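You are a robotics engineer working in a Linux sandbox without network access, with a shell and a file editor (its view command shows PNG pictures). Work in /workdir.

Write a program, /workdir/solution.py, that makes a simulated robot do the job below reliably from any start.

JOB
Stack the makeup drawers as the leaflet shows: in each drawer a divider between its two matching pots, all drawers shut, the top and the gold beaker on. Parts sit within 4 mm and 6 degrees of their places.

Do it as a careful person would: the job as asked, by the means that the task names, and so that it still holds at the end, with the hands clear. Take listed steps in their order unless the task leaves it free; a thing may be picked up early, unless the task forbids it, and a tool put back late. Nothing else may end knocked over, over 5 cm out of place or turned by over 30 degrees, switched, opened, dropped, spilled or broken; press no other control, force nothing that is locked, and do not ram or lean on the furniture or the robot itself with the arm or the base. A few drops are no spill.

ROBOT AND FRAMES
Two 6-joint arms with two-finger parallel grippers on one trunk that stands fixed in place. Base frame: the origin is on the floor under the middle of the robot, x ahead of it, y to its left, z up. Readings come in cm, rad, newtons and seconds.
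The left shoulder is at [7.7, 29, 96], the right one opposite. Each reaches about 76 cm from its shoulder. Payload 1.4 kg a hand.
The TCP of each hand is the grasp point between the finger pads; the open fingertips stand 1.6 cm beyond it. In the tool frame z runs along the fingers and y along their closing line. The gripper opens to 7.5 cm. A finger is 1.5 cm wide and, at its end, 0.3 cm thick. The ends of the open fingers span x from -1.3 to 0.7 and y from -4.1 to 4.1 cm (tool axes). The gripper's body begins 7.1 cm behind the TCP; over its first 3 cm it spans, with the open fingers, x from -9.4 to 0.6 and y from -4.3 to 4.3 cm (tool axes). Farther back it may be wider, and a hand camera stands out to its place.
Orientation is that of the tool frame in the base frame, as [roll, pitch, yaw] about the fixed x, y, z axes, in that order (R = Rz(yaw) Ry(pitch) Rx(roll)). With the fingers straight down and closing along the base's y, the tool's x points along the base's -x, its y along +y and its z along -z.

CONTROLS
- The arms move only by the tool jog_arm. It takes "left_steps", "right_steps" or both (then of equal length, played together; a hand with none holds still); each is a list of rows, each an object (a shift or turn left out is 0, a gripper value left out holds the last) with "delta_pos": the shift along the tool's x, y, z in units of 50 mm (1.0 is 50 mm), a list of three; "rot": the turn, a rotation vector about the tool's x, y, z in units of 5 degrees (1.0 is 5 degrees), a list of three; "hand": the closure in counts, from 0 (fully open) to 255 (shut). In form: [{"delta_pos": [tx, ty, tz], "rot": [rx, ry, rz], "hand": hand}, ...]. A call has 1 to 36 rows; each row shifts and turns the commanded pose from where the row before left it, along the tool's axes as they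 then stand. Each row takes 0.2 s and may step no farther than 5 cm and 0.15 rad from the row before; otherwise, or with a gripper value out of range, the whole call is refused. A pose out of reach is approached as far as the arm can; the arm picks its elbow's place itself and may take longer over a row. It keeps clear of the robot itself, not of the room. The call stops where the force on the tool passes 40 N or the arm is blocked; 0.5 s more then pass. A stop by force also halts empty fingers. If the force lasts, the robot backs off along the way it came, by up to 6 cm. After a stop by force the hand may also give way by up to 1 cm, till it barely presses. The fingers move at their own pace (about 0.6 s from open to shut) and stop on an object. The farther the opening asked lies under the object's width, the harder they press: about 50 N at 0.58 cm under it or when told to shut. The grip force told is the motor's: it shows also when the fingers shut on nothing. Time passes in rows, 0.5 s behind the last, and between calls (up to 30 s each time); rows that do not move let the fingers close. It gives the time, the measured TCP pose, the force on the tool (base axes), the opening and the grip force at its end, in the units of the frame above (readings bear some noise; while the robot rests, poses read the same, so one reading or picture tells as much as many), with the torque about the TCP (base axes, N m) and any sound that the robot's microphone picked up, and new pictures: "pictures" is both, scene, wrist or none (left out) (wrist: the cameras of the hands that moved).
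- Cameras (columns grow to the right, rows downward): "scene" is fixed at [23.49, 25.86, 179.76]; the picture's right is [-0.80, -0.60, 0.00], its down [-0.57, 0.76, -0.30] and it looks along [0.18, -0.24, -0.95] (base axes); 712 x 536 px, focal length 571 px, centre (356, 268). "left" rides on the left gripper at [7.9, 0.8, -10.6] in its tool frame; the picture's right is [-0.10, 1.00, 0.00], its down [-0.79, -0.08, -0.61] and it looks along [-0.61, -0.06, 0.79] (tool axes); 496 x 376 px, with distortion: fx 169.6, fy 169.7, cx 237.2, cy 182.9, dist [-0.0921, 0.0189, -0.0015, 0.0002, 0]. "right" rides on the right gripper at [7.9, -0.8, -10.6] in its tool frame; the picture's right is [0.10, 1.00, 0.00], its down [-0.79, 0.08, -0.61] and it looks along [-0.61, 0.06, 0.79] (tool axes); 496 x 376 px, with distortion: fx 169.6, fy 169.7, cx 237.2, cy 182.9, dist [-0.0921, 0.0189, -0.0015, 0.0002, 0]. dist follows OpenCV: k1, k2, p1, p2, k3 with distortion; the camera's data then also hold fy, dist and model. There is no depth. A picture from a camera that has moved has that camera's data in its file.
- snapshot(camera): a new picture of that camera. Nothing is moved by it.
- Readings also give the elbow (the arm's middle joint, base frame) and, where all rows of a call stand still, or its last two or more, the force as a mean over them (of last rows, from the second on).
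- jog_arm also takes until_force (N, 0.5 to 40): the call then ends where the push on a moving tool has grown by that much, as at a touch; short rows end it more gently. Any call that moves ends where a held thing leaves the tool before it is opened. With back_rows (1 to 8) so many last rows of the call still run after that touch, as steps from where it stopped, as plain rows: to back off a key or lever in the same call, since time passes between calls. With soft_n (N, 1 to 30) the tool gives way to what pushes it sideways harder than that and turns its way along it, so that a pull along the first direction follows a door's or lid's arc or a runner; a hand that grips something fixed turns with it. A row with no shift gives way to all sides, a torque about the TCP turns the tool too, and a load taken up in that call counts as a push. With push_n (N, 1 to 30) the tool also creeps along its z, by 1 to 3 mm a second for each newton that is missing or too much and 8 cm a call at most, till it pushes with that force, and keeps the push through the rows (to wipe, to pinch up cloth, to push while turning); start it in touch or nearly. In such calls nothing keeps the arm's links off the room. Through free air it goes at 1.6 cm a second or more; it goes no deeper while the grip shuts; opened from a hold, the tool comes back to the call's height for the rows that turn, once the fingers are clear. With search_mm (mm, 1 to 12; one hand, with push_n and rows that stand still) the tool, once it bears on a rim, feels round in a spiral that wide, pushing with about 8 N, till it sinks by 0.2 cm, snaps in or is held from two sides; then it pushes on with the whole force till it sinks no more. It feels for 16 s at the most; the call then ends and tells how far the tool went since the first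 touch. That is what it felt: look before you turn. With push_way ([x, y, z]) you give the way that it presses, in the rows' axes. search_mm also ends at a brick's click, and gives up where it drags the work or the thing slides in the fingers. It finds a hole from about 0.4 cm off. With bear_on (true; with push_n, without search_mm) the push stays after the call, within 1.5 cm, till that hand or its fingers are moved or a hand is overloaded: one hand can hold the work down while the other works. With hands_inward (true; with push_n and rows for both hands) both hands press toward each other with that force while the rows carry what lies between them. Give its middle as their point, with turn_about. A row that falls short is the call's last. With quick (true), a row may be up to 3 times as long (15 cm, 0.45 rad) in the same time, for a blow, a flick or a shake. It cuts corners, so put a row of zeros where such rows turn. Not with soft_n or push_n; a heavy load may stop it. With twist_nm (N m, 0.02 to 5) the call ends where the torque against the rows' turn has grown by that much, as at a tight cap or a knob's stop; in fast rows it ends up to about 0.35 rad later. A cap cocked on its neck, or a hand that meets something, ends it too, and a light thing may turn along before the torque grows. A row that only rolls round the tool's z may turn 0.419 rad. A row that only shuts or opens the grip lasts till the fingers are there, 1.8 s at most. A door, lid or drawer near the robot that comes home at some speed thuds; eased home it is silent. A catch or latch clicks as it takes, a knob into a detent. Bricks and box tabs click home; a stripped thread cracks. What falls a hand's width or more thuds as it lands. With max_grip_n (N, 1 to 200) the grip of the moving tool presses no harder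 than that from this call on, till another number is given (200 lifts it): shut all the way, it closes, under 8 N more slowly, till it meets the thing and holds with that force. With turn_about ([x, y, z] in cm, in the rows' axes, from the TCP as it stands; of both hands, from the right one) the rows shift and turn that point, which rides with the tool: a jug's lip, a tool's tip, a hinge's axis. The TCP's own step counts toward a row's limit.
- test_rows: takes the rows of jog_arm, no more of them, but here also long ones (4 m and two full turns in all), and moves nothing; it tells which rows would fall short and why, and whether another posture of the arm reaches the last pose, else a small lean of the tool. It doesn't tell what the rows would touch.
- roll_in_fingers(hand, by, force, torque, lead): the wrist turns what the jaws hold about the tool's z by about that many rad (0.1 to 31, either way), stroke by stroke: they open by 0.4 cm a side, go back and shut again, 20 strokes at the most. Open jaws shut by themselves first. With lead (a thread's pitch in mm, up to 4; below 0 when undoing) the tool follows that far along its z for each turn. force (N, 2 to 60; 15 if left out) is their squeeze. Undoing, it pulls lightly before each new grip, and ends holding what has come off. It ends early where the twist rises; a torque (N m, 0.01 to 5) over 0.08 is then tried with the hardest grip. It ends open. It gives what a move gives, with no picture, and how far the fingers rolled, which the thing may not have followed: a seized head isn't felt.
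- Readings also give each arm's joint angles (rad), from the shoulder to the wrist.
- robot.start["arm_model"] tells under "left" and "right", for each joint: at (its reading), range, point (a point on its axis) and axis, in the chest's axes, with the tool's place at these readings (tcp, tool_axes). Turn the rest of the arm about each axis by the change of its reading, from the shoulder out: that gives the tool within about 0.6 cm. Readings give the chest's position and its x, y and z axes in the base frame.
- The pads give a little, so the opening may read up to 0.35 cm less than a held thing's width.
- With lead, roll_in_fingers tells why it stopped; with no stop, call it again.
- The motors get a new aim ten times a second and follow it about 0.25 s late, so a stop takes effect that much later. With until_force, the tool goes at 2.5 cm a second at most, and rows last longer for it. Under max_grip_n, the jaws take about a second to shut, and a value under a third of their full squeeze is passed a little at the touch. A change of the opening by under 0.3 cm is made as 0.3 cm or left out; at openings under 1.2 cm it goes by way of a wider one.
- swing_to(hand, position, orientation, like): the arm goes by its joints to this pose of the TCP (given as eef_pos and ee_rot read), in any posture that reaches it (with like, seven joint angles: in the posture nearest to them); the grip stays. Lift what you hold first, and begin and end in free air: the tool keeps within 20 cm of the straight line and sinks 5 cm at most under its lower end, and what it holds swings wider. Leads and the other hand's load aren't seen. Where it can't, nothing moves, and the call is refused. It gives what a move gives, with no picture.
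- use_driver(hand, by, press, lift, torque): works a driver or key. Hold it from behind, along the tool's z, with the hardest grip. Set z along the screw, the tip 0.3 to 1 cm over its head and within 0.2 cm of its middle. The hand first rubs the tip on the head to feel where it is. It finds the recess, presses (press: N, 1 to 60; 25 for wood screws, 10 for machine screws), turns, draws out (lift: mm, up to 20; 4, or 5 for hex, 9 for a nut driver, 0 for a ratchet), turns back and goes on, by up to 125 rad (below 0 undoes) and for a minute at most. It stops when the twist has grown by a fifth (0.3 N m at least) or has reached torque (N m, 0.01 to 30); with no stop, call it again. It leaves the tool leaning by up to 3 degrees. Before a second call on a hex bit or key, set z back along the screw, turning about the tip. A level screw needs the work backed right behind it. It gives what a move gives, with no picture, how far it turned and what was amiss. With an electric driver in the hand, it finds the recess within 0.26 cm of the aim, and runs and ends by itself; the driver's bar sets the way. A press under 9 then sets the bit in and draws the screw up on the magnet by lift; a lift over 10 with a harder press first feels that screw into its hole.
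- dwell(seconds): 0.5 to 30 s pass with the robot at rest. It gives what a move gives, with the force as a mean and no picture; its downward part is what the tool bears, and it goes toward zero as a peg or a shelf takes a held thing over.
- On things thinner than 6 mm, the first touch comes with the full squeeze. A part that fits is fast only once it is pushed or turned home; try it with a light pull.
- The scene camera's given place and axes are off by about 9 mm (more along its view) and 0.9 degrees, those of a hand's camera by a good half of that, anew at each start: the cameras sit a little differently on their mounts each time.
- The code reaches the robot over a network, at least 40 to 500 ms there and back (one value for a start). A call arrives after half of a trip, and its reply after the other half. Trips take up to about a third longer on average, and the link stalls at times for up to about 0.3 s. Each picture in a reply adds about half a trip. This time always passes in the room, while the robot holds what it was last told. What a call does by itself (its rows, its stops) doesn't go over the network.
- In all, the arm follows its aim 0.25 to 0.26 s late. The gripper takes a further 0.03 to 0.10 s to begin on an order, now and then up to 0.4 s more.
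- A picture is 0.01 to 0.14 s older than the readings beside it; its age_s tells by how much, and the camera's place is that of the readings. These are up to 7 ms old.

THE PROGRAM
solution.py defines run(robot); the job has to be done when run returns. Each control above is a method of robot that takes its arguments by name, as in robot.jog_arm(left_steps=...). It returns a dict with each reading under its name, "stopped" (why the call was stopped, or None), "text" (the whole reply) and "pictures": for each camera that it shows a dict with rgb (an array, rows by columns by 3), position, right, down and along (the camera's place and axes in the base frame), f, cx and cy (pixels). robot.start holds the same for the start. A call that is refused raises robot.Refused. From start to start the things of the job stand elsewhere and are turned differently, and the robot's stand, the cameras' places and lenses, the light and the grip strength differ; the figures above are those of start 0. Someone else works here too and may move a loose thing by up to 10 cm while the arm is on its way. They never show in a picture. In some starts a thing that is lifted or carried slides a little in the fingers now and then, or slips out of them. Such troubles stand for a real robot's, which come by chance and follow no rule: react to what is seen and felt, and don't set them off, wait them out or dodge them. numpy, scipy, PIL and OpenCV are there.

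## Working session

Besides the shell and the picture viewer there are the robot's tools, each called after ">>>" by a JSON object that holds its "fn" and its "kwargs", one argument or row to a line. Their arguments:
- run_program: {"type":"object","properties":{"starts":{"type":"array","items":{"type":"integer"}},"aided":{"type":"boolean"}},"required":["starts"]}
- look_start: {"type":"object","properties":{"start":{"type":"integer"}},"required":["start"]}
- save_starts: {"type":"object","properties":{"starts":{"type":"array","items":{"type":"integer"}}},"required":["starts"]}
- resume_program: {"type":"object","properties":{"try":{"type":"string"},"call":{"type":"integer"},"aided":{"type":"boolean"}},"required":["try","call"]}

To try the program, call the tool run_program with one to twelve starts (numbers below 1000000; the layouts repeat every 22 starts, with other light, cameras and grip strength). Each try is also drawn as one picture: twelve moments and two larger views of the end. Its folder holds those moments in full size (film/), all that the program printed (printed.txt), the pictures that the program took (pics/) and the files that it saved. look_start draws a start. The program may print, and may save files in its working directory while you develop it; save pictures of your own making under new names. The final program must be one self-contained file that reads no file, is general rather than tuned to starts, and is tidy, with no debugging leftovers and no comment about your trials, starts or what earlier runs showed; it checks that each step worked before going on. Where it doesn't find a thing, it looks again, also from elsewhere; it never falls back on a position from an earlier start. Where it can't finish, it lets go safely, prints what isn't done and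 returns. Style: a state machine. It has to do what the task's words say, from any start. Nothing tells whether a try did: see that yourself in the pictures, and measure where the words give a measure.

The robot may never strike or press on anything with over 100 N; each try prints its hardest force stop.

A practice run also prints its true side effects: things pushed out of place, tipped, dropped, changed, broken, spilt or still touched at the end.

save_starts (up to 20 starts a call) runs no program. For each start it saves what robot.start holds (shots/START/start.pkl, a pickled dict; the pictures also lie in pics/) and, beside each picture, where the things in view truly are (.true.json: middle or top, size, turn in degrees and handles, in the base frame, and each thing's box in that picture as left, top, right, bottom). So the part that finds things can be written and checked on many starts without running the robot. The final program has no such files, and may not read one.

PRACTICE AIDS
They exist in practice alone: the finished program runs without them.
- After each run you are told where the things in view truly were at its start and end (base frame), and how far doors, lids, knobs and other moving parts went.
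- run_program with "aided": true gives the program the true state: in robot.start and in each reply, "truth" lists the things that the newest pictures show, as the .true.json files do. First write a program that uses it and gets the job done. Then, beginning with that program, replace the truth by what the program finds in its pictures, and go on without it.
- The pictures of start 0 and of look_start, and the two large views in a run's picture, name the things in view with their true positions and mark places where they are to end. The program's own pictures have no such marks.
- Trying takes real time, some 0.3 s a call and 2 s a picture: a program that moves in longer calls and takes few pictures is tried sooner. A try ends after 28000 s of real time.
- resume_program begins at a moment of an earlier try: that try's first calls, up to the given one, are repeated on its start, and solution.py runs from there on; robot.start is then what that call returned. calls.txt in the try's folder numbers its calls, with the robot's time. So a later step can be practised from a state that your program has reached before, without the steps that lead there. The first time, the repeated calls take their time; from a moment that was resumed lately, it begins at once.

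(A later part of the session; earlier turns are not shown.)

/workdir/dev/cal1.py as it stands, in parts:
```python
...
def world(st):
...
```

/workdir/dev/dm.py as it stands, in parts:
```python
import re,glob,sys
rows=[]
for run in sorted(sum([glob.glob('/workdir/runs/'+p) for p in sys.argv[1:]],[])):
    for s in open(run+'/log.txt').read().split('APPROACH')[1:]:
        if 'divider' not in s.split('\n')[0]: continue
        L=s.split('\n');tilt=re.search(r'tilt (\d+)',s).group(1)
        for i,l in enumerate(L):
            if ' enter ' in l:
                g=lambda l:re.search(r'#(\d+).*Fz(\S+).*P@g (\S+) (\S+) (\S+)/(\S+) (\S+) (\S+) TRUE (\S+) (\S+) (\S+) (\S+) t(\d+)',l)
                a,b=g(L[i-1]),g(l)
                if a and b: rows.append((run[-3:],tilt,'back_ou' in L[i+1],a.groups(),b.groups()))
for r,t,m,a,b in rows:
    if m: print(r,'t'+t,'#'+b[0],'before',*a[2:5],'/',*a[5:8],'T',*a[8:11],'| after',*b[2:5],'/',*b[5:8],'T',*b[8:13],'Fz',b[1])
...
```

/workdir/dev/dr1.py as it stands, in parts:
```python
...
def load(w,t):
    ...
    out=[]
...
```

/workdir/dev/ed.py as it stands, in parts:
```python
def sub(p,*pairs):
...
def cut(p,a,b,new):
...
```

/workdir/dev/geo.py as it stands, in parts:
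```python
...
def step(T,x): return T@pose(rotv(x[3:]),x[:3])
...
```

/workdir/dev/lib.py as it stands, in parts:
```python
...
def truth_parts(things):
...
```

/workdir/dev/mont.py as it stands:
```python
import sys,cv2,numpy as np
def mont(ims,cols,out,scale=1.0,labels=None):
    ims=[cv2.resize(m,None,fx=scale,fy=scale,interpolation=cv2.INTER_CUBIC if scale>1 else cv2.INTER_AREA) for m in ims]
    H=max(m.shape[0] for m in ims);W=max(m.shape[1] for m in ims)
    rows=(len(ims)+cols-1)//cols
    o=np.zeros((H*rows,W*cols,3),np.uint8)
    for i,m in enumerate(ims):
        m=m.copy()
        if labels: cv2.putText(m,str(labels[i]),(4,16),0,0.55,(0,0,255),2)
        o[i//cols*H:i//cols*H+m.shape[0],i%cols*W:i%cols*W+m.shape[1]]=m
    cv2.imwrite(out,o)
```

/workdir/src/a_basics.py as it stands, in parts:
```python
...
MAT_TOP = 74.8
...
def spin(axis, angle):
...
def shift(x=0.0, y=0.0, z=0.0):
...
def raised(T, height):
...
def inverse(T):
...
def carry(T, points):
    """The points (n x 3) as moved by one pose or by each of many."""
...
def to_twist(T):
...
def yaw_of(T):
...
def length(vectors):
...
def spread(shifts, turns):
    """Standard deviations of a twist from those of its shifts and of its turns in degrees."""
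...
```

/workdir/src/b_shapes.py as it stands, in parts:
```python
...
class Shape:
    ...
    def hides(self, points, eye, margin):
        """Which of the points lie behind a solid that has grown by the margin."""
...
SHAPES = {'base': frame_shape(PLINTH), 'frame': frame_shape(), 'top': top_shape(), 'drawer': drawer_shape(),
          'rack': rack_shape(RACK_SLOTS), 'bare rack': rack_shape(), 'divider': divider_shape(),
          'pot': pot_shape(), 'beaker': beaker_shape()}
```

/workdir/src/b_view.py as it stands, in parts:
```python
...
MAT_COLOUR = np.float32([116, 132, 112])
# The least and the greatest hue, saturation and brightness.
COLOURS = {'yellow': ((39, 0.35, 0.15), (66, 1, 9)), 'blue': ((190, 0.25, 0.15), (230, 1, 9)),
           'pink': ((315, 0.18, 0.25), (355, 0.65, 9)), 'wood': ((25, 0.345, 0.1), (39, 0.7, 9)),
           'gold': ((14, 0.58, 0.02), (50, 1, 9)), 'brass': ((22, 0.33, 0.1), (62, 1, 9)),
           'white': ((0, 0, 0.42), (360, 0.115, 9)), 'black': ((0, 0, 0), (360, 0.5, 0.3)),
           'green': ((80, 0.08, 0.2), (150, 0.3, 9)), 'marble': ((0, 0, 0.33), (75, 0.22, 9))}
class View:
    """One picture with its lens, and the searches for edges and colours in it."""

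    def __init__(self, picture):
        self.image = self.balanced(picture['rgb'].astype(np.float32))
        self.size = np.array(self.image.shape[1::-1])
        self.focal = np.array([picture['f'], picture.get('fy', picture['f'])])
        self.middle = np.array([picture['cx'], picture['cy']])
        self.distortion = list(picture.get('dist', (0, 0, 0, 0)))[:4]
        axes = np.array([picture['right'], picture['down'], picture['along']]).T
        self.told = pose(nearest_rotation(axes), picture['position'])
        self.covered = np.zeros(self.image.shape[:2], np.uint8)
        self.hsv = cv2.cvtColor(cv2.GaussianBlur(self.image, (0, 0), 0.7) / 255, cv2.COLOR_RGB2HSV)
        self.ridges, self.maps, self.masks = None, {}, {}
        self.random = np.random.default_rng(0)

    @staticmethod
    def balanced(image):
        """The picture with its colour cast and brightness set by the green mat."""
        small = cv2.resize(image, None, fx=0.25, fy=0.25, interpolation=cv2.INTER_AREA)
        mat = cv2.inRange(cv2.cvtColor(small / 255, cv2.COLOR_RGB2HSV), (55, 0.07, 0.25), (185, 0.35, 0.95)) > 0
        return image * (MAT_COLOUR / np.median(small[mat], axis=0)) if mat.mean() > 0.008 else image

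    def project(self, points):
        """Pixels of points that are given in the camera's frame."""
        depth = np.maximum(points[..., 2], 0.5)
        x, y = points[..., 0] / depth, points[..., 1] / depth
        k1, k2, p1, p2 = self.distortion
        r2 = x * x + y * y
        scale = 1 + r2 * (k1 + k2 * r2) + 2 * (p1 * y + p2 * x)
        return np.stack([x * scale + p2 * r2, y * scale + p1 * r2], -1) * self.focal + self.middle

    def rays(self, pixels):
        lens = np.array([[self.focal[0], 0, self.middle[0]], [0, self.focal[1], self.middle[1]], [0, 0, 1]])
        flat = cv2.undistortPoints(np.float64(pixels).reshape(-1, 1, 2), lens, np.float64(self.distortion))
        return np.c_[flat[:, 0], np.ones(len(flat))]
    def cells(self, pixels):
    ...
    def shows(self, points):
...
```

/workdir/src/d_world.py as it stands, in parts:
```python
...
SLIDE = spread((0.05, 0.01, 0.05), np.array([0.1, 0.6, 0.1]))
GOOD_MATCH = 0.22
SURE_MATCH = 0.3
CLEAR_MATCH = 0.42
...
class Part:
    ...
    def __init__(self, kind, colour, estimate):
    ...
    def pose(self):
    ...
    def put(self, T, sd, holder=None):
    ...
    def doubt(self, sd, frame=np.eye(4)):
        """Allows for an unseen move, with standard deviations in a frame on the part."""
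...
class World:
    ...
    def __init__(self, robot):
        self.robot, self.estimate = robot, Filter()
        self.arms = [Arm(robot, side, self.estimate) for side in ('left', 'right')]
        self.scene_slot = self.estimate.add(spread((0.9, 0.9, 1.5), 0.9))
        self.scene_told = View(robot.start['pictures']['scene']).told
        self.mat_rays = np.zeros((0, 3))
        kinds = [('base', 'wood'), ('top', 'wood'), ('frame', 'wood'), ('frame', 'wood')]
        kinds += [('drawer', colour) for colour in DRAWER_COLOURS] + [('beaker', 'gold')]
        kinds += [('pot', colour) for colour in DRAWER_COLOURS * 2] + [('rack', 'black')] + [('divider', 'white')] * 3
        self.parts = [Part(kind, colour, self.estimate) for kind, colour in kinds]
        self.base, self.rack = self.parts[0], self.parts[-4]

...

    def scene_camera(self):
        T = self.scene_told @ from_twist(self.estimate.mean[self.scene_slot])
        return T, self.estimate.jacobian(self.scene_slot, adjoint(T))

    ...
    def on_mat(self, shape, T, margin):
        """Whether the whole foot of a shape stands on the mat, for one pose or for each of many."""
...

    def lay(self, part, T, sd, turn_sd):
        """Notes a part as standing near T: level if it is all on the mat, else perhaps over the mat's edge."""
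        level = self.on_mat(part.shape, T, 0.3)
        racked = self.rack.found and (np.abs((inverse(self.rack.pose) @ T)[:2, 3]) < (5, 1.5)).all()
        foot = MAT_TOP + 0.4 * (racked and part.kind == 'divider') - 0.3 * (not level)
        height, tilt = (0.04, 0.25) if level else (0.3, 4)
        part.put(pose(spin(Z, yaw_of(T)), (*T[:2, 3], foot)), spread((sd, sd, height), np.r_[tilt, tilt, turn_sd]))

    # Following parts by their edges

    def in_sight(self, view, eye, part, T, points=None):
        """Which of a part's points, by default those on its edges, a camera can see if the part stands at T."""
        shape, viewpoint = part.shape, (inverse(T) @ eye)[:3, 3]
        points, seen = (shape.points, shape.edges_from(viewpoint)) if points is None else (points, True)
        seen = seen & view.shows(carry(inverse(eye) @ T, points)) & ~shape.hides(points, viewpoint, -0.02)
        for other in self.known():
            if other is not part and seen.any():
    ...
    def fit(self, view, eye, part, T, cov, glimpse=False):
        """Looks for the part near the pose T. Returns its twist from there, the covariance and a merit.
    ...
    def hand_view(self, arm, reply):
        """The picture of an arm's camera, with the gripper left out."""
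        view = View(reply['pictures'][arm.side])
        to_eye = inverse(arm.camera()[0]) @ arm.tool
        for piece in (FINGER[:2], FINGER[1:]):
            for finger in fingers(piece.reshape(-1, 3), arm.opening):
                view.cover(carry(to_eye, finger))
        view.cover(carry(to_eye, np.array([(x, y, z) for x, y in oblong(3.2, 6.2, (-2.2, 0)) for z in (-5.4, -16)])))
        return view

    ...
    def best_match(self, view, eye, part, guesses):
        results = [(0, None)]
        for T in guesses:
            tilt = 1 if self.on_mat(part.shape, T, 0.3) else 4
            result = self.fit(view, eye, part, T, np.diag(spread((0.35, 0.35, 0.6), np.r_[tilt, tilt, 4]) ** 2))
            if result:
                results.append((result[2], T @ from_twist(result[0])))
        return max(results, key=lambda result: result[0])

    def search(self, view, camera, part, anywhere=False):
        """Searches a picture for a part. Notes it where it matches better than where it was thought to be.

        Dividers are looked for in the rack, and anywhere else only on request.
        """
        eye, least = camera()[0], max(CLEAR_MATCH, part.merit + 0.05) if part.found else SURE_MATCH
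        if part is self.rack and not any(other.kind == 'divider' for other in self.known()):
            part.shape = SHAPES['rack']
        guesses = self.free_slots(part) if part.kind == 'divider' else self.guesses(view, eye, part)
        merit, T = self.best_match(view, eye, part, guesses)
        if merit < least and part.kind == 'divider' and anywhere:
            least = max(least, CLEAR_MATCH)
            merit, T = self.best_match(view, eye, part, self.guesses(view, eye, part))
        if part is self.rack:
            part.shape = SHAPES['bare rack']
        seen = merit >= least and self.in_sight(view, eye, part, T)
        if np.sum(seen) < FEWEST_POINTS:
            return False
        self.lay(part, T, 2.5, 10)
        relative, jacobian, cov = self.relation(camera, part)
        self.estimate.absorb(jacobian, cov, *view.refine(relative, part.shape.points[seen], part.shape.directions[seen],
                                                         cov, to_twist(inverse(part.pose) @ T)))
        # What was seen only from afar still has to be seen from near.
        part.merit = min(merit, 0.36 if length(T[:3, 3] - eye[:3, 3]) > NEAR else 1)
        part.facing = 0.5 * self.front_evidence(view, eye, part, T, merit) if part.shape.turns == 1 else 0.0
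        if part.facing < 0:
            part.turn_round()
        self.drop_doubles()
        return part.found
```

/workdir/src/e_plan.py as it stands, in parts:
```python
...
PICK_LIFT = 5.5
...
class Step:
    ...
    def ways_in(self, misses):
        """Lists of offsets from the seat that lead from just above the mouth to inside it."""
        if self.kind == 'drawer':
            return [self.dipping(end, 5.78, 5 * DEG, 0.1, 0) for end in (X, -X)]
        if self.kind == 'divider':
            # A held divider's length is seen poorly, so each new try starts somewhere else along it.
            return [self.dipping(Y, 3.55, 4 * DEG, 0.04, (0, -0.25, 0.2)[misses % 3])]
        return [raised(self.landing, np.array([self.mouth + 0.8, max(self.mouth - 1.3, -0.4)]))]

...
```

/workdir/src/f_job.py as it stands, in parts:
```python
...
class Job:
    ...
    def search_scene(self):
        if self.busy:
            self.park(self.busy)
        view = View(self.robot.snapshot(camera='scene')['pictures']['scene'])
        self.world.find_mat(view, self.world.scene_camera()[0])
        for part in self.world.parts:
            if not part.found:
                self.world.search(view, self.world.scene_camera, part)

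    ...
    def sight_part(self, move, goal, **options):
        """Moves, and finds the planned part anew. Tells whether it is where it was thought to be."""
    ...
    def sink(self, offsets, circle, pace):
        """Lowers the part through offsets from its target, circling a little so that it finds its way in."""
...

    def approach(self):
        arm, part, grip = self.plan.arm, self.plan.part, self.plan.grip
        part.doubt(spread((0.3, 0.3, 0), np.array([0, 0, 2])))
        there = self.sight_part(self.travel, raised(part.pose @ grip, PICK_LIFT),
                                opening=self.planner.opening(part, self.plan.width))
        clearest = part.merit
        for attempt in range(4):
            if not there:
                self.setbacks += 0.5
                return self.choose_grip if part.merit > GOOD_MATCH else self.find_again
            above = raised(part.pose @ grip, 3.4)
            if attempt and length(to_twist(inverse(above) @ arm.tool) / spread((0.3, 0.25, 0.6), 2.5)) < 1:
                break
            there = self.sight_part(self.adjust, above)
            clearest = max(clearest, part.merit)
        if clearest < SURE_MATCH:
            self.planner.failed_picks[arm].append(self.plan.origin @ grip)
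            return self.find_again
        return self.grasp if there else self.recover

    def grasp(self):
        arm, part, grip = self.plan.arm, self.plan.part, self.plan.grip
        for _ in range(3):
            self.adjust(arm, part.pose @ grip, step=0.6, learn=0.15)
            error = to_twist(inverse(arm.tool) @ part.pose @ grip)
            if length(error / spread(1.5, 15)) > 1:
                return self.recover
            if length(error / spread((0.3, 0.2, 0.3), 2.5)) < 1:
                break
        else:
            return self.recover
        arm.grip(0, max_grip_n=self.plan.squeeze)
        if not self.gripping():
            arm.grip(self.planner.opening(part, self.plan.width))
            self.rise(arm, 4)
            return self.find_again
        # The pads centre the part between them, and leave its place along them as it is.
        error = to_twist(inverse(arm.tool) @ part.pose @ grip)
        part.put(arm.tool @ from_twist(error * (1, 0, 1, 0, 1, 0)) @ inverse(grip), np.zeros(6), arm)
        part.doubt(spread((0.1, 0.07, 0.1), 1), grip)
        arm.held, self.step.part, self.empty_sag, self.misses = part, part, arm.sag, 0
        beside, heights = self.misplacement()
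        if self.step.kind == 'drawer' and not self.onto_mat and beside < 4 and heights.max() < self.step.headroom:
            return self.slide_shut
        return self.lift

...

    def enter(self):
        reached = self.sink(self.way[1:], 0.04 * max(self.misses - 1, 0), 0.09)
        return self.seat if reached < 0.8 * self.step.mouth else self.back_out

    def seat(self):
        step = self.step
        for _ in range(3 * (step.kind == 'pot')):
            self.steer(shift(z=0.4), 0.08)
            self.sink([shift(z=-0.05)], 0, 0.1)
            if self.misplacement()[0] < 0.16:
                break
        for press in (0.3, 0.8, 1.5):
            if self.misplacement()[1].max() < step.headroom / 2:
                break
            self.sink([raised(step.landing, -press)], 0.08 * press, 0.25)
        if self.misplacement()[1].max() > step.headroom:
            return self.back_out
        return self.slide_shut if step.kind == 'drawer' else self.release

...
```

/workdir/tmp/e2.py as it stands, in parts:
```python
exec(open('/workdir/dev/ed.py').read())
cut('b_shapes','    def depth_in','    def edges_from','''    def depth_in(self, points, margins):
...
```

View /workdir/tmp/s.png

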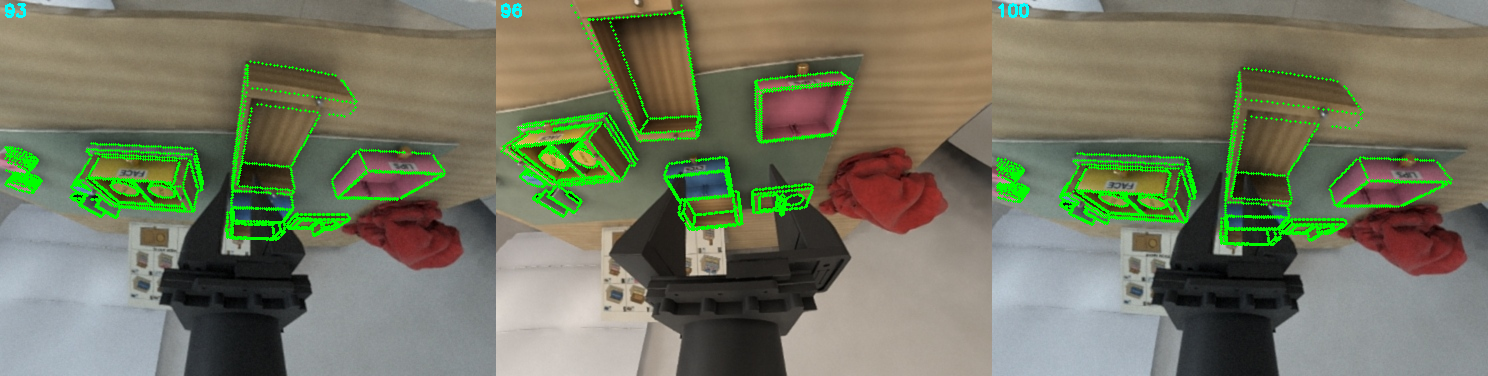

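```bash
cd /workdir/dev; cat lib.py | head -20; cat p1.py | head -30; cat > w1.py <<'E'
exec(open('/workdir/dev/lib.py').read())
run=glob.glob('/workdir/runs/'+sys.argv[1])[0]; TR=pickle.load(open(run+'/trace.pkl','rb'))[0]
for n in map(int,sys.argv[2:]):
    t=[t for t in TR if t['n']==n][-1]; bgr=cv2.imread(f'{run}/v{n:04d}.jpg'); v=View(dict(t['pic'],rgb=bgr[...,::-1])); eye=t['eye']
    print(n,'gain',(v.image.mean((0,1))/bgr[...,::-1].mean((0,1))).round(2))
    for k,c,T,h in t['parts']:
        if k in('base','frame','top') and length(T[:3,3]-eye[:3,3])<36:
            P=carry(inverse(eye)@T,SHAPES[k].patches['own']); P=P[v.shows(P)]
            x=v.hsv[v.cells(v.project(P))]
            if len(x): print(' ',k,np.percentile(x,[10,50,90],axis=0).T.round(2).tolist())
E
python3 w1.py 020_start138 93 96 100 18 19
```

```text
import glob,pickle,sys,os,json,time
for _f in sorted(glob.glob('/workdir/src/*.py')): exec(compile(open(_f).read(),_f,'exec'))
sys.path.insert(0,'/workdir/dev')
from mont import mont
np.set_printoptions(precision=2,suppress=True,linewidth=220)
def truth_parts(things):
    out=[]
    for t in things:
        k=t['name'].split()[-1];c=t['centre']
        if k not in SHAPES: continue
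        out.append((k,t['name'],pose(spin(Z,t['yaw']*DEG),c)@shift(0,.8 if k=='drawer' else 0,-t['size'][2]/2 if 0 else -dict(base=3.3,frame=2.7,top=1.9,drawer=1.8,divider=1.55,pot=1.35,beaker=3.5,rack=.6)[k]),t['tilt']))
    return out
def draw(w,view,eye,z=2,parts=None):
    im=cv2.resize(np.clip(view.image,0,255).astype(np.uint8)[...,::-1],None,fx=z,fy=z,interpolation=cv2.INTER_CUBIC)
    c=cv2.resize(view.covered,None,fx=z,fy=z,interpolation=0);im[cv2.morphologyEx(c,cv2.MORPH_GRADIENT,np.ones((2,2)))>0]=(255,0,255)
    for p in parts or w.known():
        s=w.in_sight(view,eye,p,p.pose,p.shape.points)
        for u in view.project(carry(inverse(eye)@p.pose,p.shape.points[s])): cv2.circle(im,tuple(np.round((u+.5)*z-.5).astype(int).tolist()),1,(0,0,255) if isinstance(p.holder,Arm) else (0,255,0),-1)
    return im
def rigid(A,B):
exec(open('/workdir/dev/lib.py').read())
def views(pattern, tags):
    for run in sorted(glob.glob('/workdir/runs/'+pattern)):
        TR=pickle.load(open(run+'/trace.pkl','rb'))[0]
        for t in TR:
            if t['tag'] in tags: yield run,t
def view_of(run,t):
    v=View(dict(t['pic'],rgb=cv2.imread(f"{run}/v{t['n']:04d}.jpg")[...,::-1]));v.covered=np.unpackbits(t['covered']).reshape(v.covered.shape);return v
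if __name__=='__main__':
    rs=np.arange(1.6,2.1,.02);zs=np.arange(-.3,3,.04);acc=np.zeros((len(zs),len(rs)));N=0;fl=np.zeros((len(zs),len(rs)))
    for run,t in views('013*',('grasp','approach')):
        eye=t['eye']
        for k,c,T,h in t['parts']:
            if k!='pot' or h or T[2,3]>75.2 or length(T[:3,3]-eye[:3,3])>21: continue
            e=(inverse(T)@eye)[:3,3];el=np.arctan2(e[2]-1.3,length(e[:2]))
            if el>70*DEG: continue
            v=view_of(run,t);rel=inverse(eye)@T
            if not v.shows(carry(rel,np.array([[0,0,1.]]))).all(): continue
            g=np.log(v.image+12);gx,gy=cv2.Sobel(g,cv2.CV_32F,1,0),cv2.Sobel(g,cv2.CV_32F,0,1);m=np.sqrt((gx**2+gy**2).sum(2))
            a0=np.arctan2(e[1],e[0]);A=a0+np.linspace(-1.2,1.2,25)
            P=np.stack(np.broadcast_arrays(rs[None,:,None]*np.cos(A),rs[None,:,None]*np.sin(A),zs[:,None,None]),-1)
            u=v.project(carry(rel,P.reshape(-1,3))).astype(np.float32).reshape(len(zs)*len(rs),-1,2)
            acc+=cv2.remap(m,u,None,cv2.INTER_LINEAR).mean(1).reshape(acc.shape);N+=1
            d=np.arccos(1.9/length(e[:2]));A=a0+np.array([-d,d])
            P=np.stack(np.broadcast_arrays(rs[None,:,None]*np.cos(A),rs[None,:,None]*np.sin(A),zs[:,None,None]),-1)
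            u=v.project(carry(rel,P.reshape(-1,3))).astype(np.float32).reshape(len(zs)*len(rs),-1,2)
            fl+=cv2.remap(m,u,None,cv2.INTER_LINEAR).mean(1).reshape(acc.shape)
    print(N);acc/=N;fl/=N
    for lo,hi in((-.3,.6),(.9,2.1),(2.2,3)):
        s=(zs>=lo)&(zs<hi);i,j=np.unravel_index(acc[s].argmax(),acc[s].shape);print('ring z',zs[s][i].round(2),'r',rs[j].round(2),acc[s].max().round(2),'| at r1.9: z',zs[s][acc[s][:,15].argmax()].round(2),'at r1.8',zs[s][acc[s][:,10].argmax()].round(2))
93 gain [1.24 1.29 1.21]
  base [[42.64, 54.34, 58.28], [0.24, 0.36, 0.67], [0.5, 0.6, 0.67]]
  frame [[41.22, 43.5, 48.77], [0.34, 0.39, 0.44], [0.29, 0.5, 0.64]]
96 gain [1.3  1.41 1.51]
  frame [[35.0, 35.89, 38.02], [0.39, 0.41, 0.44], [0.48, 0.79, 0.82]]
100 gain [1.25 1.27 1.2 ]
  base [[41.0, 50.7, 53.43], [0.23, 0.38, 0.65], [0.54, 0.61, 0.72]]
  frame [[38.83, 42.25, 46.18], [0.32, 0.39, 0.45], [0.27, 0.54, 0.68]]
18 gain [1.23 1.2  1.14]
  base [[34.82, 36.5, 38.7], [0.34, 0.44, 0.47], [0.44, 0.64, 0.71]]
19 gain [1.14 1.11 1.06]
  base [[35.66, 37.0, 39.49], [0.29, 0.43, 0.46], [0.46, 0.63, 0.66]]
  frame [[35.3, 36.54, 42.06], [0.31, 0.39, 0.46], [0.33, 0.57, 0.67]]
  frame [[36.92, 37.7, 38.46], [0.42, 0.44, 0.44], [0.38, 0.45, 0.56]]
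```

```bash
cd /workdir/dev; cat > w2.py <<'E'
exec(open('/workdir/dev/lib.py').read())
for run in sorted(glob.glob('/workdir/runs/'+sys.argv[1])):
    TR,calls=pickle.load(open(run+'/trace.pkl','rb')); side={c[0]:('left' if 'left_steps' in c[2] else 'right') for c in calls}
    G={'left':[],'right':[]}
    for t in TR[::2]:
        im=cv2.imread(f"{run}/v{t['n']:04d}.jpg")[...,::-1].astype(np.float32)
        g=View.balanced(im).mean((0,1))/im.mean((0,1)); body=im[300:360,215:265].mean((0,1)); m=im.mean((0,1))
        G[side[t['n']]].append([g[0]/g[1],g[2]/g[1],g[1],body[0]/body[1],body[2]/body[1],body[1],m[0]/m[1],m[2]/m[1],m[1]])
    for s,a in G.items():
        a=np.array(a)
        if len(a)>3: print(run[-3:],s[0],len(a),'R/G',np.percentile(a[:,0],[2,50,98]).round(3),'B/G',np.percentile(a[:,1],[2,50,98]).round(3),'G',np.percentile(a[:,2],[2,50,98]),'body sd',a[:,3:5].std(0).round(3),'corr',np.corrcoef(a[:,0],a[:,3])[0,1].round(2),np.corrcoef(a[:,1],a[:,4])[0,1].round(2),np.corrcoef(a[:,1],a[:,7])[0,1].round(2))
E
sed -i 's/precision=2/precision=2/' lib.py; python3 w2.py '020_start1[34][1358]'
```

```text
138 l 15 R/G [0.91 0.94 0.95] B/G [1.02 1.06 1.1 ] G [1.15 1.4  1.83] body sd [0.04 0.01] corr 0.61 0.68 0.29
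138 r 26 R/G [0.97 1.03 1.05] B/G [0.93 0.95 0.97] G [1.19 1.3  1.41] body sd [0.01 0.01] corr -0.26 -0.26 0.51
141 l 44 R/G [0.93 0.96 0.98] B/G [0.94 0.97 1.01] G [0.96 1.21 1.76] body sd [0.02 0.02] corr -0.49 0.08 -0.07
141 r 67 R/G [0.95 0.97 0.98] B/G [0.98 1.   1.01] G [1.03 1.26 1.51] body sd [0.01 0.02] corr 0.11 0.55 -0.43
143 l 77 R/G [0.94 0.96 0.98] B/G [0.96 0.98 1.02] G [0.86 1.01 1.27] body sd [0.03 0.03] corr -0.02 0.43 -0.61
143 r 34 R/G [1.02 1.05 1.06] B/G [0.9  0.92 0.93] G [0.88 1.03 1.15] body sd [0.02 0.02] corr -0.35 0.47 -0.16
145 l 30 R/G [0.93 0.95 0.97] B/G [1.02 1.07 1.09] G [0.97 1.18 1.76] body sd [0.03 0.02] corr -0.37 0.05 -0.4
145 r 91 R/G [0.94 0.96 0.98] B/G [1.   1.03 1.05] G [1.11 1.32 1.59] body sd [0.01 0.02] corr 0.49 0.27 -0.12
148 l 36 R/G [0.91 0.94 0.95] B/G [0.99 1.01 1.04] G [1.03 1.28 1.76] body sd [0.04 0.02] corr -0.44 -0.05 -0.69
148 r 66 R/G [0.91 0.94 0.96] B/G [0.99 1.01 1.03] G [1.19 1.46 1.66] body sd [0.02 0.02] corr 0.06 0.61 -0.39
```

```bash
cd /workdir/dev; cat > w3.py <<'E'
exec(open('/workdir/dev/lib.py').read())
R={m:{} for m in ('own','med','mix')}
def gain(im):
    small=cv2.resize(im,None,fx=.25,fy=.25,interpolation=cv2.INTER_AREA)
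    mat=cv2.inRange(cv2.cvtColor(small/255,cv2.COLOR_RGB2HSV),(55,.07,.25),(185,.35,.95))>0
    return (MAT_COLOUR/np.median(small[mat],axis=0),mat.mean()) if mat.mean()>.008 else (np.ones(3),0)
for run in sorted(glob.glob('/workdir/runs/'+sys.argv[1])):
    TR,calls=pickle.load(open(run+'/trace.pkl','rb')); side={c[0]:('left' if 'left_steps' in c[2] else 'right') for c in calls}
    G={'left':[],'right':[]}
    for t in TR:
        im=cv2.imread(f"{run}/v{t['n']:04d}.jpg")[...,::-1].astype(np.float32); g,a=gain(im); L=G[side[t['n']]]
        if a: L.append(g/g[1])
        if t['tag'] not in('approach','survey','grasp') or not L: continue
        v=View(dict(t['pic'],rgb=im)); v.covered=np.unpackbits(t['covered']).reshape(v.covered.shape); eye=t['eye']; med=np.median(L,0)*g[1]
        for k,c,T,h in t['parts']:
            if k=='rack' or length(T[:3,3]-eye[:3,3])>30 or T[2,3]>75.5: continue
            if k=='base' and any(k2=='drawer' and length((T2-T)[:3,3])<5 for k2,_,T2,_ in t['parts']): continue
            S=SHAPES[k]; P=S.patches['own']; e=(inverse(T)@eye)[:3,3]; s=v.shows(carry(inverse(eye)@T,P))&~S.hides(P+.05*Z,e,-.02)&((e-P)[:,2]>.3*length(e-P))
            for k2,_,T2,_ in t['parts']:
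                if T2 is not T: s&=~SHAPES[k2.replace('rack','bare rack')].hides(carry(inverse(T2)@T,P),(inverse(T2)@eye)[:3,3],.03)
            if s.sum()<3: continue
            px=cv2.GaussianBlur(im,(0,0),.7)[v.cells(v.project(carry(inverse(eye)@T,P[s])))]
            for m,gg in (('own',g),('med',med),('mix',np.sqrt(g*med))):
                x=cv2.cvtColor((px*gg/255).astype(np.float32)[None],cv2.COLOR_RGB2HSV)
                R[m].setdefault(c,[]).append([(cv2.inRange(x,*np.float64(COLOURS[c]))>0).mean(),*np.median(x[0],0)])
for c in R['own']:
    for m in R:
        a=np.array(R[m][c]); print(c,m,len(a),'share<.5: %.3f <.25: %.3f'%((a[:,0]<.5).mean(),(a[:,0]<.25).mean()),'hue',np.percentile(a[:,1],[.5,5,50,95,99.5]).round(0),'sat',np.percentile(a[:,2],[.5,5,50,95,99.5]))
E
time python3 w3.py '0[12][09]_start*' 2>&1 | tail -30
```

```text
Traceback (most recent call last):
  File "/workdir/dev/w3.py", line 8, in <module>
    TR,calls=pickle.load(open(run+'/trace.pkl','rb')); side={c[0]:('left' if 'left_steps' in c[2] else 'right') for c in calls}
                         ~~~~^^^^^^^^^^^^^^^^^^^^^^^
FileNotFoundError: [Errno 2] No such file or directory: '/workdir/runs/010_start110/trace.pkl'
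real	0m0.644s
user	0m0.749s
sys	0m0.064s
```

```bash
cd /workdir/dev; sed -i "s#for run in sorted(glob.glob('/workdir/runs/'+sys.argv\[1\])):#for run in sorted(sum([glob.glob('/workdir/runs/'+a) for a in sys.argv[1:]],[])):#" w3.py; time python3 w3.py '019_start*' '020_start*' '015_start*' 2>&1 | tail -30
```

```text
yellow own 684 share<.5: 0.022 <.25: 0.013 hue [44. 45. 48. 60. 89.] sat [0.23 0.47 0.63 0.73 0.77]
yellow med 684 share<.5: 0.023 <.25: 0.010 hue [43. 44. 48. 60. 89.] sat [0.23 0.47 0.63 0.74 0.77]
yellow mix 684 share<.5: 0.023 <.25: 0.013 hue [44. 45. 48. 60. 89.] sat [0.23 0.47 0.63 0.74 0.77]
blue own 1229 share<.5: 0.015 <.25: 0.014 hue [171. 205. 210. 213. 214.] sat [0.3  0.42 0.49 0.58 0.62]
blue med 1229 share<.5: 0.015 <.25: 0.014 hue [171. 206. 210. 213. 214.] sat [0.3  0.42 0.49 0.58 0.61]
blue mix 1229 share<.5: 0.015 <.25: 0.014 hue [171. 206. 210. 213. 214.] sat [0.3  0.42 0.49 0.58 0.61]
pink own 1615 share<.5: 0.036 <.25: 0.028 hue [105. 337. 345. 349. 352.] sat [0.06 0.22 0.35 0.47 0.5 ]
pink med 1615 share<.5: 0.037 <.25: 0.030 hue [114. 335. 344. 348. 350.] sat [0.05 0.22 0.35 0.47 0.51]
pink mix 1615 share<.5: 0.036 <.25: 0.029 hue [107. 336. 344. 348. 351.] sat [0.06 0.22 0.35 0.47 0.5 ]
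wood own 864 share<.5: 0.049 <.25: 0.029 hue [32. 33. 35. 39. 87.] sat [0.16 0.38 0.44 0.46 0.48]
wood med 864 share<.5: 0.024 <.25: 0.015 hue [33. 34. 35. 37. 82.] sat [0.17 0.39 0.44 0.46 0.48]
wood mix 864 share<.5: 0.027 <.25: 0.016 hue [33. 34. 35. 38. 85.] sat [0.17 0.38 0.44 0.46 0.48]
white own 1061 share<.5: 0.002 <.25: 0.000 hue [ 48.  67. 105. 173. 187.] sat [0.02 0.03 0.04 0.07 0.1 ]
white med 1061 share<.5: 0.002 <.25: 0.000 hue [ 52.  72. 114. 172. 190.] sat [0.02 0.03 0.04 0.06 0.1 ]
white mix 1061 share<.5: 0.002 <.25: 0.000 hue [ 52.  70. 109. 172. 188.] sat [0.02 0.03 0.04 0.06 0.1 ]
gold own 340 share<.5: 0.021 <.25: 0.009 hue [19. 23. 27. 37. 87.] sat [0.26 0.71 0.9  0.96 0.98]
gold med 340 share<.5: 0.021 <.25: 0.009 hue [20. 22. 27. 37. 88.] sat [0.26 0.71 0.9  0.96 0.98]
gold mix 340 share<.5: 0.021 <.25: 0.009 hue [19. 22. 27. 37. 87.] sat [0.26 0.71 0.9  0.96 0.98]
real	0m37.110s
user	0m33.563s
sys	0m2.789s
```

```bash
cd /workdir/dev; cat ed.py; cat > /tmp/e.py <<'E'
exec(open('/workdir/dev/ed.py').read())
sub('b_view', """    def __init__(self, picture):
        self.image = self.balanced(picture['rgb'].astype(np.float32))
""", """    def __init__(self, picture, casts=None):
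        self.image = self.balanced(picture['rgb'].astype(np.float32), [] if casts is None else casts)
""")
cut('b_view', "    @staticmethod\n    def balanced(image):", "    def project(self, points):", '''    @staticmethod
    def balanced(image, casts):
        """The picture with its brightness set by the green mat, and its colours by all the camera's sights of it."""
        small = cv2.resize(image, None, fx=0.25, fy=0.25, interpolation=cv2.INTER_AREA)
        mat = cv2.inRange(cv2.cvtColor(small / 255, cv2.COLOR_RGB2HSV), (55, 0.07, 0.25), (185, 0.35, 0.95)) > 0
        gains = np.ones(3, np.float32)
        if mat.mean() > 0.008:
            gains = MAT_COLOUR / np.median(small[mat], axis=0)
            casts.append(gains / gains[1])
        return image * (np.median(casts, axis=0) * gains[1] if casts else gains)

''')
sub('b_view', "'yellow': ((39, 0.35, 0.15)", "'yellow': ((40, 0.35, 0.15)", "(39, 0.7, 9)", "(40, 0.7, 9)")
sub('d_world', """        self.scene_told = View(robot.start['pictures']['scene']).told
""", """        self.casts = {camera: [] for camera in ('scene', 'left', 'right')}
        self.scene_told = self.view(robot.start, 'scene').told
""", """    def scene_camera(self):
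""", """    def view(self, reply, camera):
        return View(reply['pictures'][camera], self.casts[camera])

    def scene_camera(self):
""")
import re
p='/workdir/src/d_world.py'; s=open(p).read(); s=s.replace("View(reply['pictures'][arm.side])","self.view(reply, arm.side)"); open(p,'w').write(s)
sub('f_job', "View(self.robot.snapshot(camera='scene')['pictures']['scene'])", "self.world.view(self.robot.snapshot(camera='scene'), 'scene')")
cut('d_world', "    def lay(self, part, T, sd, turn_sd):", "    # Following parts by their edges", '''    def racked(self, part, T):
        return (part.kind == 'divider' and self.rack.found
                and (np.abs((inverse(self.rack.pose) @ T)[:2, 3]) < (5, 1.5)).all())

    def lay(self, part, T, sd, turn_sd):
        """Notes a part as standing near T: level if it is all on the mat, else perhaps over the mat's edge."""
        level, racked = self.on_mat(part.shape, T, 0.3), self.racked(part, T)
        foot = MAT_TOP + 0.4 * racked - 0.3 * (not level)
        height, tilt = (0.04, 0.25) if level else (0.3, 4)
        part.put(pose(spin(Z, yaw_of(T)), (*T[:2, 3], foot)), spread((sd, sd, height), np.r_[tilt, tilt, turn_sd]))
        part.doubt(racked * LEAN)

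''')
sub('d_world', "GOOD_MATCH = 0.22\n", "LEAN = spread(0, np.array([0, 5, 0]))\nGOOD_MATCH = 0.22\n")
sub('d_world', """            result = self.fit(view, eye, part, T, np.diag(spread((0.35, 0.35, 0.6), np.r_[tilt, tilt, 4]) ** 2))
""", """            doubt = spread((0.35, 0.35, 0.6), np.r_[tilt, tilt, 4]) + self.racked(part, T) * LEAN
            result = self.fit(view, eye, part, T, np.diag(doubt ** 2))
""")
cut('f_job', "    def approach(self):", "    def grasp(self):", '''    def approach(self):
        arm, part, grip = self.plan.arm, self.plan.part, self.plan.grip
        part.doubt(spread((0.3, 0.3, 0), np.array([0, 0, 2])) + self.world.racked(part, part.pose) * LEAN)
        there = self.sight_part(self.travel, raised(part.pose @ grip, PICK_LIFT),
                                opening=self.planner.opening(part, self.plan.width))
        merits = [part.merit]
        while there and len(merits) < 5:
            above = raised(part.pose @ grip, 3.4)
            if merits[1:] and length(to_twist(inverse(above) @ arm.tool) / spread((0.3, 0.25, 0.6), 2.5)) < 1:
                break
            there = self.sight_part(self.adjust, above)
            merits.append(part.merit)
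        if max(merits) < SURE_MATCH or part.merit < GOOD_MATCH:
            self.planner.failed_picks[arm].append(self.plan.origin @ grip)
            return self.find_again
        self.setbacks += 0.5 * (not there)
        return self.grasp if there else self.choose_grip

''')
cut('f_job', "    def enter(self):", "    def seat(self):", '''    def enter(self):
        slotted = self.step.kind == 'divider'
        circle = 0.1 + 0.025 * self.misses if slotted else 0.04 * max(self.misses - 1, 0)
        inside = self.sink(self.way[1:], circle, 0.09) < 0.8 * self.step.mouth
        if inside and slotted:
            inside = self.sink([shift(z=0.8)], 0.03, 0.2) < 1.6
        return self.seat if inside else self.back_out

''')
sub('e_plan', "(0, -0.25, 0.2)[misses % 3]", "(0, 0.1, 0.25, -0.25, 0)[misses % 5]")
E
python3 /tmp/e.py; python3 dm.py '020*' | head -60
```

```text
def sub(p,*pairs):
    p='/workdir/src/'+p+'.py' if '/' not in p else p
    s=open(p).read()
    for a,b in zip(pairs[::2],pairs[1::2]):
        assert a in s,(p,a)
        s=s.replace(a,b)
    open(p,'w').write(s)
def cut(p,a,b,new):
    p='/workdir/src/'+p+'.py'
    s=open(p).read();i=s.index(a);j=s.index(b,i) if b else len(s)
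    open(p,'w').write(s[:i]+new+s[j:])
143 t46 #185 before -0.4 -1.8 41.2 / -3.9 0.2 -0.5 T -0.9 -2.0 41.7 | after -1.4 2.8 28.0 / 0.9 0.2 0.2 T -0.9 0.0 29.7 2 1 Fz 4
143 t46 #190 before 0.4 -4.4 40.8 / -4.2 0.1 -0.2 T 1.1 -5.0 42.7 | after -1.7 2.6 27.7 / 0.8 0.4 -0.1 T -0.9 0.0 29.7 2 1 Fz 4
143 t46 #193 before -0.1 0.7 40.5 / -4.1 -0.0 0.2 T 1.1 -0.0 42.7 | after -1.0 2.6 27.5 / 1.0 0.3 -0.0 T -0.9 0.0 29.7 2 2 Fz 3
143 t46 #196 before 0.6 -0.7 41.5 / -4.0 0.1 -0.1 T 1.1 -1.0 42.7 | after -1.8 2.4 27.6 / 0.7 0.7 0.1 T -0.9 0.0 29.7 2 1 Fz 4
143 t46 #199 before -0.1 -3.6 41.0 / -4.2 0.2 0.2 T 0.1 -4.0 42.7 | after -0.6 2.2 26.8 / 0.9 0.5 -0.3 T 0.1 -0.0 28.7 1 2 Fz 4
143 t19 #213 before -0.7 -2.2 41.7 / -3.8 0.2 0.3 T 0.1 -2.0 42.7 | after 0.1 -1.2 30.9 / -0.2 0.6 0.4 T 2.1 -2.0 31.7 0 2 Fz 8
143 t19 #217 before 0.0 -4.3 41.5 / -4.2 -0.1 0.2 T 2.1 -4.0 42.7 | after 0.1 -1.4 30.9 / -0.3 0.8 0.2 T 2.1 -2.0 31.7 0 2 Fz 7
145 t19 #128 before 0.8 -2.5 42.0 / -4.1 0.1 -0.0 T 1.3 -3.2 42.7 | after -1.2 -0.2 33.3 / 0.9 0.6 0.2 T -0.6 -2.7 33.7 1 1 Fz 6
145 t19 #131 before -0.5 -4.9 38.8 / -4.2 0.1 0.1 T -0.4 -5.8 38.7 | after -0.2 -1.7 33.2 / 0.7 0.4 -0.1 T 0.1 -3.9 33.7 -0 1 Fz 7
146 t19 #123 before -0.7 -2.6 41.7 / -3.7 0.2 -0.0 T -0.2 -2.9 42.7 | after 0.8 -1.8 31.4 / 0.1 0.6 -0.1 T 1.7 -2.4 31.7 -0 2 Fz 6
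147 t19 #137 before 0.4 -1.6 40.7 / -3.6 0.3 -0.1 T 0.1 -1.0 41.7 | after -1.0 0.2 30.6 / -0.2 0.2 0.4 T -0.9 -2.0 31.7 1 3 Fz 7
147 t19 #140 before 0.4 -3.8 41.8 / -4.1 -0.0 -0.1 T 0.1 -4.0 42.7 | after -1.7 -1.3 31.0 / -0.0 0.3 0.4 T -1.9 -3.0 31.7 1 2 Fz 5
149 t10 #52 before 0.0 -1.7 39.9 / -4.0 -0.0 0.1 T -0.3 -1.7 40.7 | after -1.6 -2.2 30.5 / -1.2 0.2 0.1 T -1.8 -3.3 31.7 1 2 Fz 5
149 t10 #55 before -0.0 -4.8 39.0 / -4.5 -0.1 -0.0 T -0.1 -4.8 40.7 | after -2.0 -2.5 30.3 / -1.3 0.3 0.2 T -2.7 -3.1 31.7 1 2 Fz 5
150 t10 #50 before 0.5 -1.0 40.1 / -4.2 0.1 -0.1 T 0.9 -1.0 40.7 | after 0.7 -1.3 31.6 / 0.0 0.7 0.4 T 0.9 -2.0 31.7 0 2 Fz 6
150 t10 #53 before 0.9 -4.9 39.9 / -4.1 0.2 -0.0 T 0.9 -5.0 40.7 | after 0.2 -1.4 31.3 / -0.3 0.5 0.2 T -0.1 -3.0 31.7 0 2 Fz 7
150 t10 #124 before -0.2 -2.3 42.1 / -4.1 -0.1 -0.1 T 0.0 -10.0 43.7 | after -0.5 2.3 32.6 / 0.5 0.7 -0.0 T -0.0 -6.0 33.7 0 1 Fz 7
ok 36 [ 0.2 -2.  42.3  0.2 -0.9 20.7] [0.9 2.3 2.7 0.4 1.9 3. ]
miss 17 [ 0.4 -3.4 41.9 -0.3 -2.1 31.4] [0.8 2.3 1.2 1.3 1.6 1.4]
```

```bash
cd /workdir/dev; cat pots.py; python3 pots.py '020*' | tail -40
```

```text
exec(open('/workdir/dev/lib.py').read())
H=dict(base=3.3,frame=2.7,top=1.9,drawer=1.8,divider=1.55,pot=1.35,beaker=3.5)
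rows=[]
for run in sorted(sum([glob.glob('/workdir/runs/'+a) for a in sys.argv[1:]],[])):
    TR=pickle.load(open(run+'/trace.pkl','rb'))[0]
    for i,t in enumerate(TR):
        if t['tag']!='release' or not t['truth']: continue
        held=[j for j,p in enumerate(TR[i-1]['parts']) if p[3]]
        if not held or TR[i-1]['parts'][held[0]][0]!='pot': continue
        tp=truth_parts(t['truth']);P=t['parts'][held[0]][2]
        if P[2,3]<76: continue
        D=min([p[2] for p in t['parts'] if p[0]=='drawer'],key=lambda T:length(T[:3,3]-P[:3,3]))
        B=[p[2] for p in t['parts'] if p[0]=='base'][0];Bt=[T for k,n,T,_ in tp if k=='base']
        if not Bt: continue
        Bt=Bt[0];G=Bt@inverse(B)
        near=lambda k,T:min([x[2] for x in tp if x[0]==k],key=lambda U:length(U[:3,3]-(G@T)[:3,3]))
        Pt,Dt=near('pot',P),near('drawer',D);e=(inverse(B)@t['eye'])[:3,3]-(inverse(B)@P)[:3,3]
        r=np.r_[(inverse(D)@P)[:2,3]*10,(inverse(Dt)@Pt)[:2,3]*10,((inverse(B)@D)[:2,3]-(inverse(Bt)@Dt)[:2,3])*10,((inverse(B)@P)[:2,3]-(inverse(Bt)@Pt)[:2,3])*10,e[:2],(inverse(Bt)@Dt)[1,3]*10+3.2]
        r[0]-=28.8*np.sign(r[0]);r[2]-=28.8*np.sign(r[2]);rows.append(r)
        if abs(r[3])>2.2 or abs(r[2])>2.2: print(run[-7:],t['n'],'est',r[:2].round(1),'true',r[2:4].round(1),'drawer err',r[4:6].round(1),'pot err',r[6:8].round(1),'cam',r[8:10].round(),'dr out',r[10].round(1))
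R=np.array(rows);print(len(R),'mean',R.mean(0).round(2),'\nsd',R.std(0).round(2));print(np.corrcoef(np.c_[R[:,1]-R[:,3],R[:,5],R[:,7],R[:,8:11]].T)[:3].round(2))
tart141 84 est [0.2 1. ] true [-0.6  2.7] drawer err [-0.8  2.2] pot err [0.  0.4] cam [10.  1.] dr out -2.1
tart145 86 est [-0.1  0.8] true [0.  2.9] drawer err [0.  2.5] pot err [-0.2  0.4] cam [11.  1.] dr out -2.4
tart145 238 est [-0.7  0.7] true [-1.6  2.2] drawer err [-0.2  1.7] pot err [0.6 0.2] cam [13.  0.] dr out -1.2
tart145 254 est [0.1 0.9] true [-1.   3.2] drawer err [-0.3  1.7] pot err [ 0.8 -0.6] cam [12. -3.] dr out -1.2
tart146 142 est [1.5 0.9] true [0.2 3.4] drawer err [0.5 2.6] pot err [1.8 0.1] cam [12.  1.] dr out -2.4
tart146 157 est [0.1 0.8] true [-0.7  3.1] drawer err [0.5 2.6] pot err [1.3 0.1] cam [11.  0.] dr out -2.4
tart146 252 est [-1.4  0.5] true [-3.2  0.5] drawer err [ 1.1 -0.9] pot err [ 2.8 -0.8] cam [13.  0.] dr out 0.5
tart148 165 est [1.1 0.1] true [3.1 0.5] drawer err [0.9 0.7] pot err [-1.1 -0. ] cam [-11.  -2.] dr out -1.4
tart150 73 est [-1.2  0.5] true [-2.4  2.5] drawer err [-1.  2.] pot err [0.2 0.1] cam [10.  0.] dr out -1.8
tart150 86 est [-1.1  1.2] true [-2.   2.5] drawer err [-1.  2.] pot err [-0.2  0.7] cam [13.  0.] dr out -1.8
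64 mean [ 0.12  0.23  0.05  0.41  0.05  0.2   0.12  0.03  9.21  0.38 -0.19] 
sd [0.68 0.5  1.03 1.19 0.56 1.15 0.83 0.56 6.7  0.73 1.12]
[[ 1.   -0.87 -0.07 -0.    0.25  0.83]
 [-0.87  1.    0.51  0.02 -0.1  -0.98]
 [-0.07  0.51  1.    0.05  0.25 -0.54]]
```

```bash
cd /workdir/dev; cat dt.py; cat > do.py <<'E'
# when does a seated drawer move (true y in the base frame)
exec(open('/workdir/dev/lib.py').read())
for run in sorted(sum([glob.glob('/workdir/runs/'+a) for a in sys.argv[1:]],[])):
    TR=pickle.load(open(run+'/trace.pkl','rb'))[0]; last={}; out=[]; Bt=None
    for i,t in enumerate(TR):
        if not t['truth']: continue
        tp=truth_parts(t['truth']); B=[T for k,n,T,_ in tp if k=='base']
        if B: Bt=B[0]
        if Bt is None: continue
        held=[p[0] for p in t['parts'] if p[3]] or [p[0] for p in TR[i-1]['parts'] if p[3]] or ['-']
        for k,n,T,_ in tp:
            r=(inverse(Bt)@T)[:3,3]
            if k=='drawer' and abs(r[0])<.5 and abs(r[1])<2 and r[2]>1:
                lv=round((r[2]-1.65)/4.6)
                if abs(r[2]-1.65-4.6*lv)>.2: continue
                y=r[1]*10+3.2
                if lv in last and abs(y-last[lv])>1.15 or lv not in last and t['tag']=='release': out.append(f"#{t['n']}{held[0][:3]}.{t['tag'][:5]} L{lv} {y:.1f}"); last[lv]=y
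    print(run[-3:],' | '.join(out))
E
python3 do.py '020*'
```

```text
exec(open('/workdir/dev/p1.py').read().split("if __name__")[0])
for run,t in views(sys.argv[1],('line_up','enter','seat','release','approach','bring','slide_shut','back_out')):
    if not(int(sys.argv[2])<=t['n']<=int(sys.argv[3])) or not t['truth']: continue
    tp=truth_parts(t['truth']);B=[T for k,_,T,_ in tp if k=='base']
    if not B: continue
    D=[(inverse(B[0])@T) for k,_,T,_ in tp if k=='drawer'];D=[T for T in D if length(T[:2,3])<5]
    print(t['n'],t['tag'],B[0][:2,3].round(2),round(yaw_of(B[0])/DEG),[tuple(T[:3,3].round(2).tolist()) for T in D])
138 #52dra.relea L0 0.2
141 #44dra.relea L0 -0.2 | #55div.seat L0 -2.1 | #116dra.relea L1 0.1 | #205dra.relea L2 -0.5
143 #42dra.relea L0 0.2 | #106dra.relea L1 0.2 | #175dra.relea L2 0.2
144 #39dra.relea L0 0.2 | #105dra.relea L1 1.2 | #182dra.relea L2 1.2
145 #41dra.relea L0 -0.5 | #53div.seat L0 -2.7 | #115dra.relea L1 1.0 | #132div.back_ L0 -1.4 | #134div.enter L1 -0.9 | #203dra.relea L2 1.0 | #215div.seat L2 -1.2
146 #42dra.relea L0 -0.2 | #112dra.relea L1 0.5 | #127div.enter L1 -1.2 | #128div.seat L1 -2.4 | #187dra.relea L2 -0.2 | #220pot.seat L1 -1.2 | #223pot.seat L2 1.5
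147 #55dra.relea L0 0.2 | #127dra.relea L1 0.2 | #201dra.relea L2 1.2
148 #55dra.relea L0 0.1 | #123dra.relea L1 -0.5 | #194dra.relea L2 1.4
149 #40dra.relea L0 0.8 | #114dra.relea L1 0.2 | #209dra.relea L2 0.8
150 #41dra.relea L0 0.2 | #57div.seat L0 -1.8 | #115dra.relea L1 1.2 | #137div.seat L1 -0.8
151 #37dra.relea L0 0.2 | #47div.seat L0 -1.8 | #104dra.relea L1 0.2 | #171dra.relea L2 1.2
152 #47dra.relea L0 1.2 | #113dra.relea L1 1.2 | #179dra.relea L2 2.2
```

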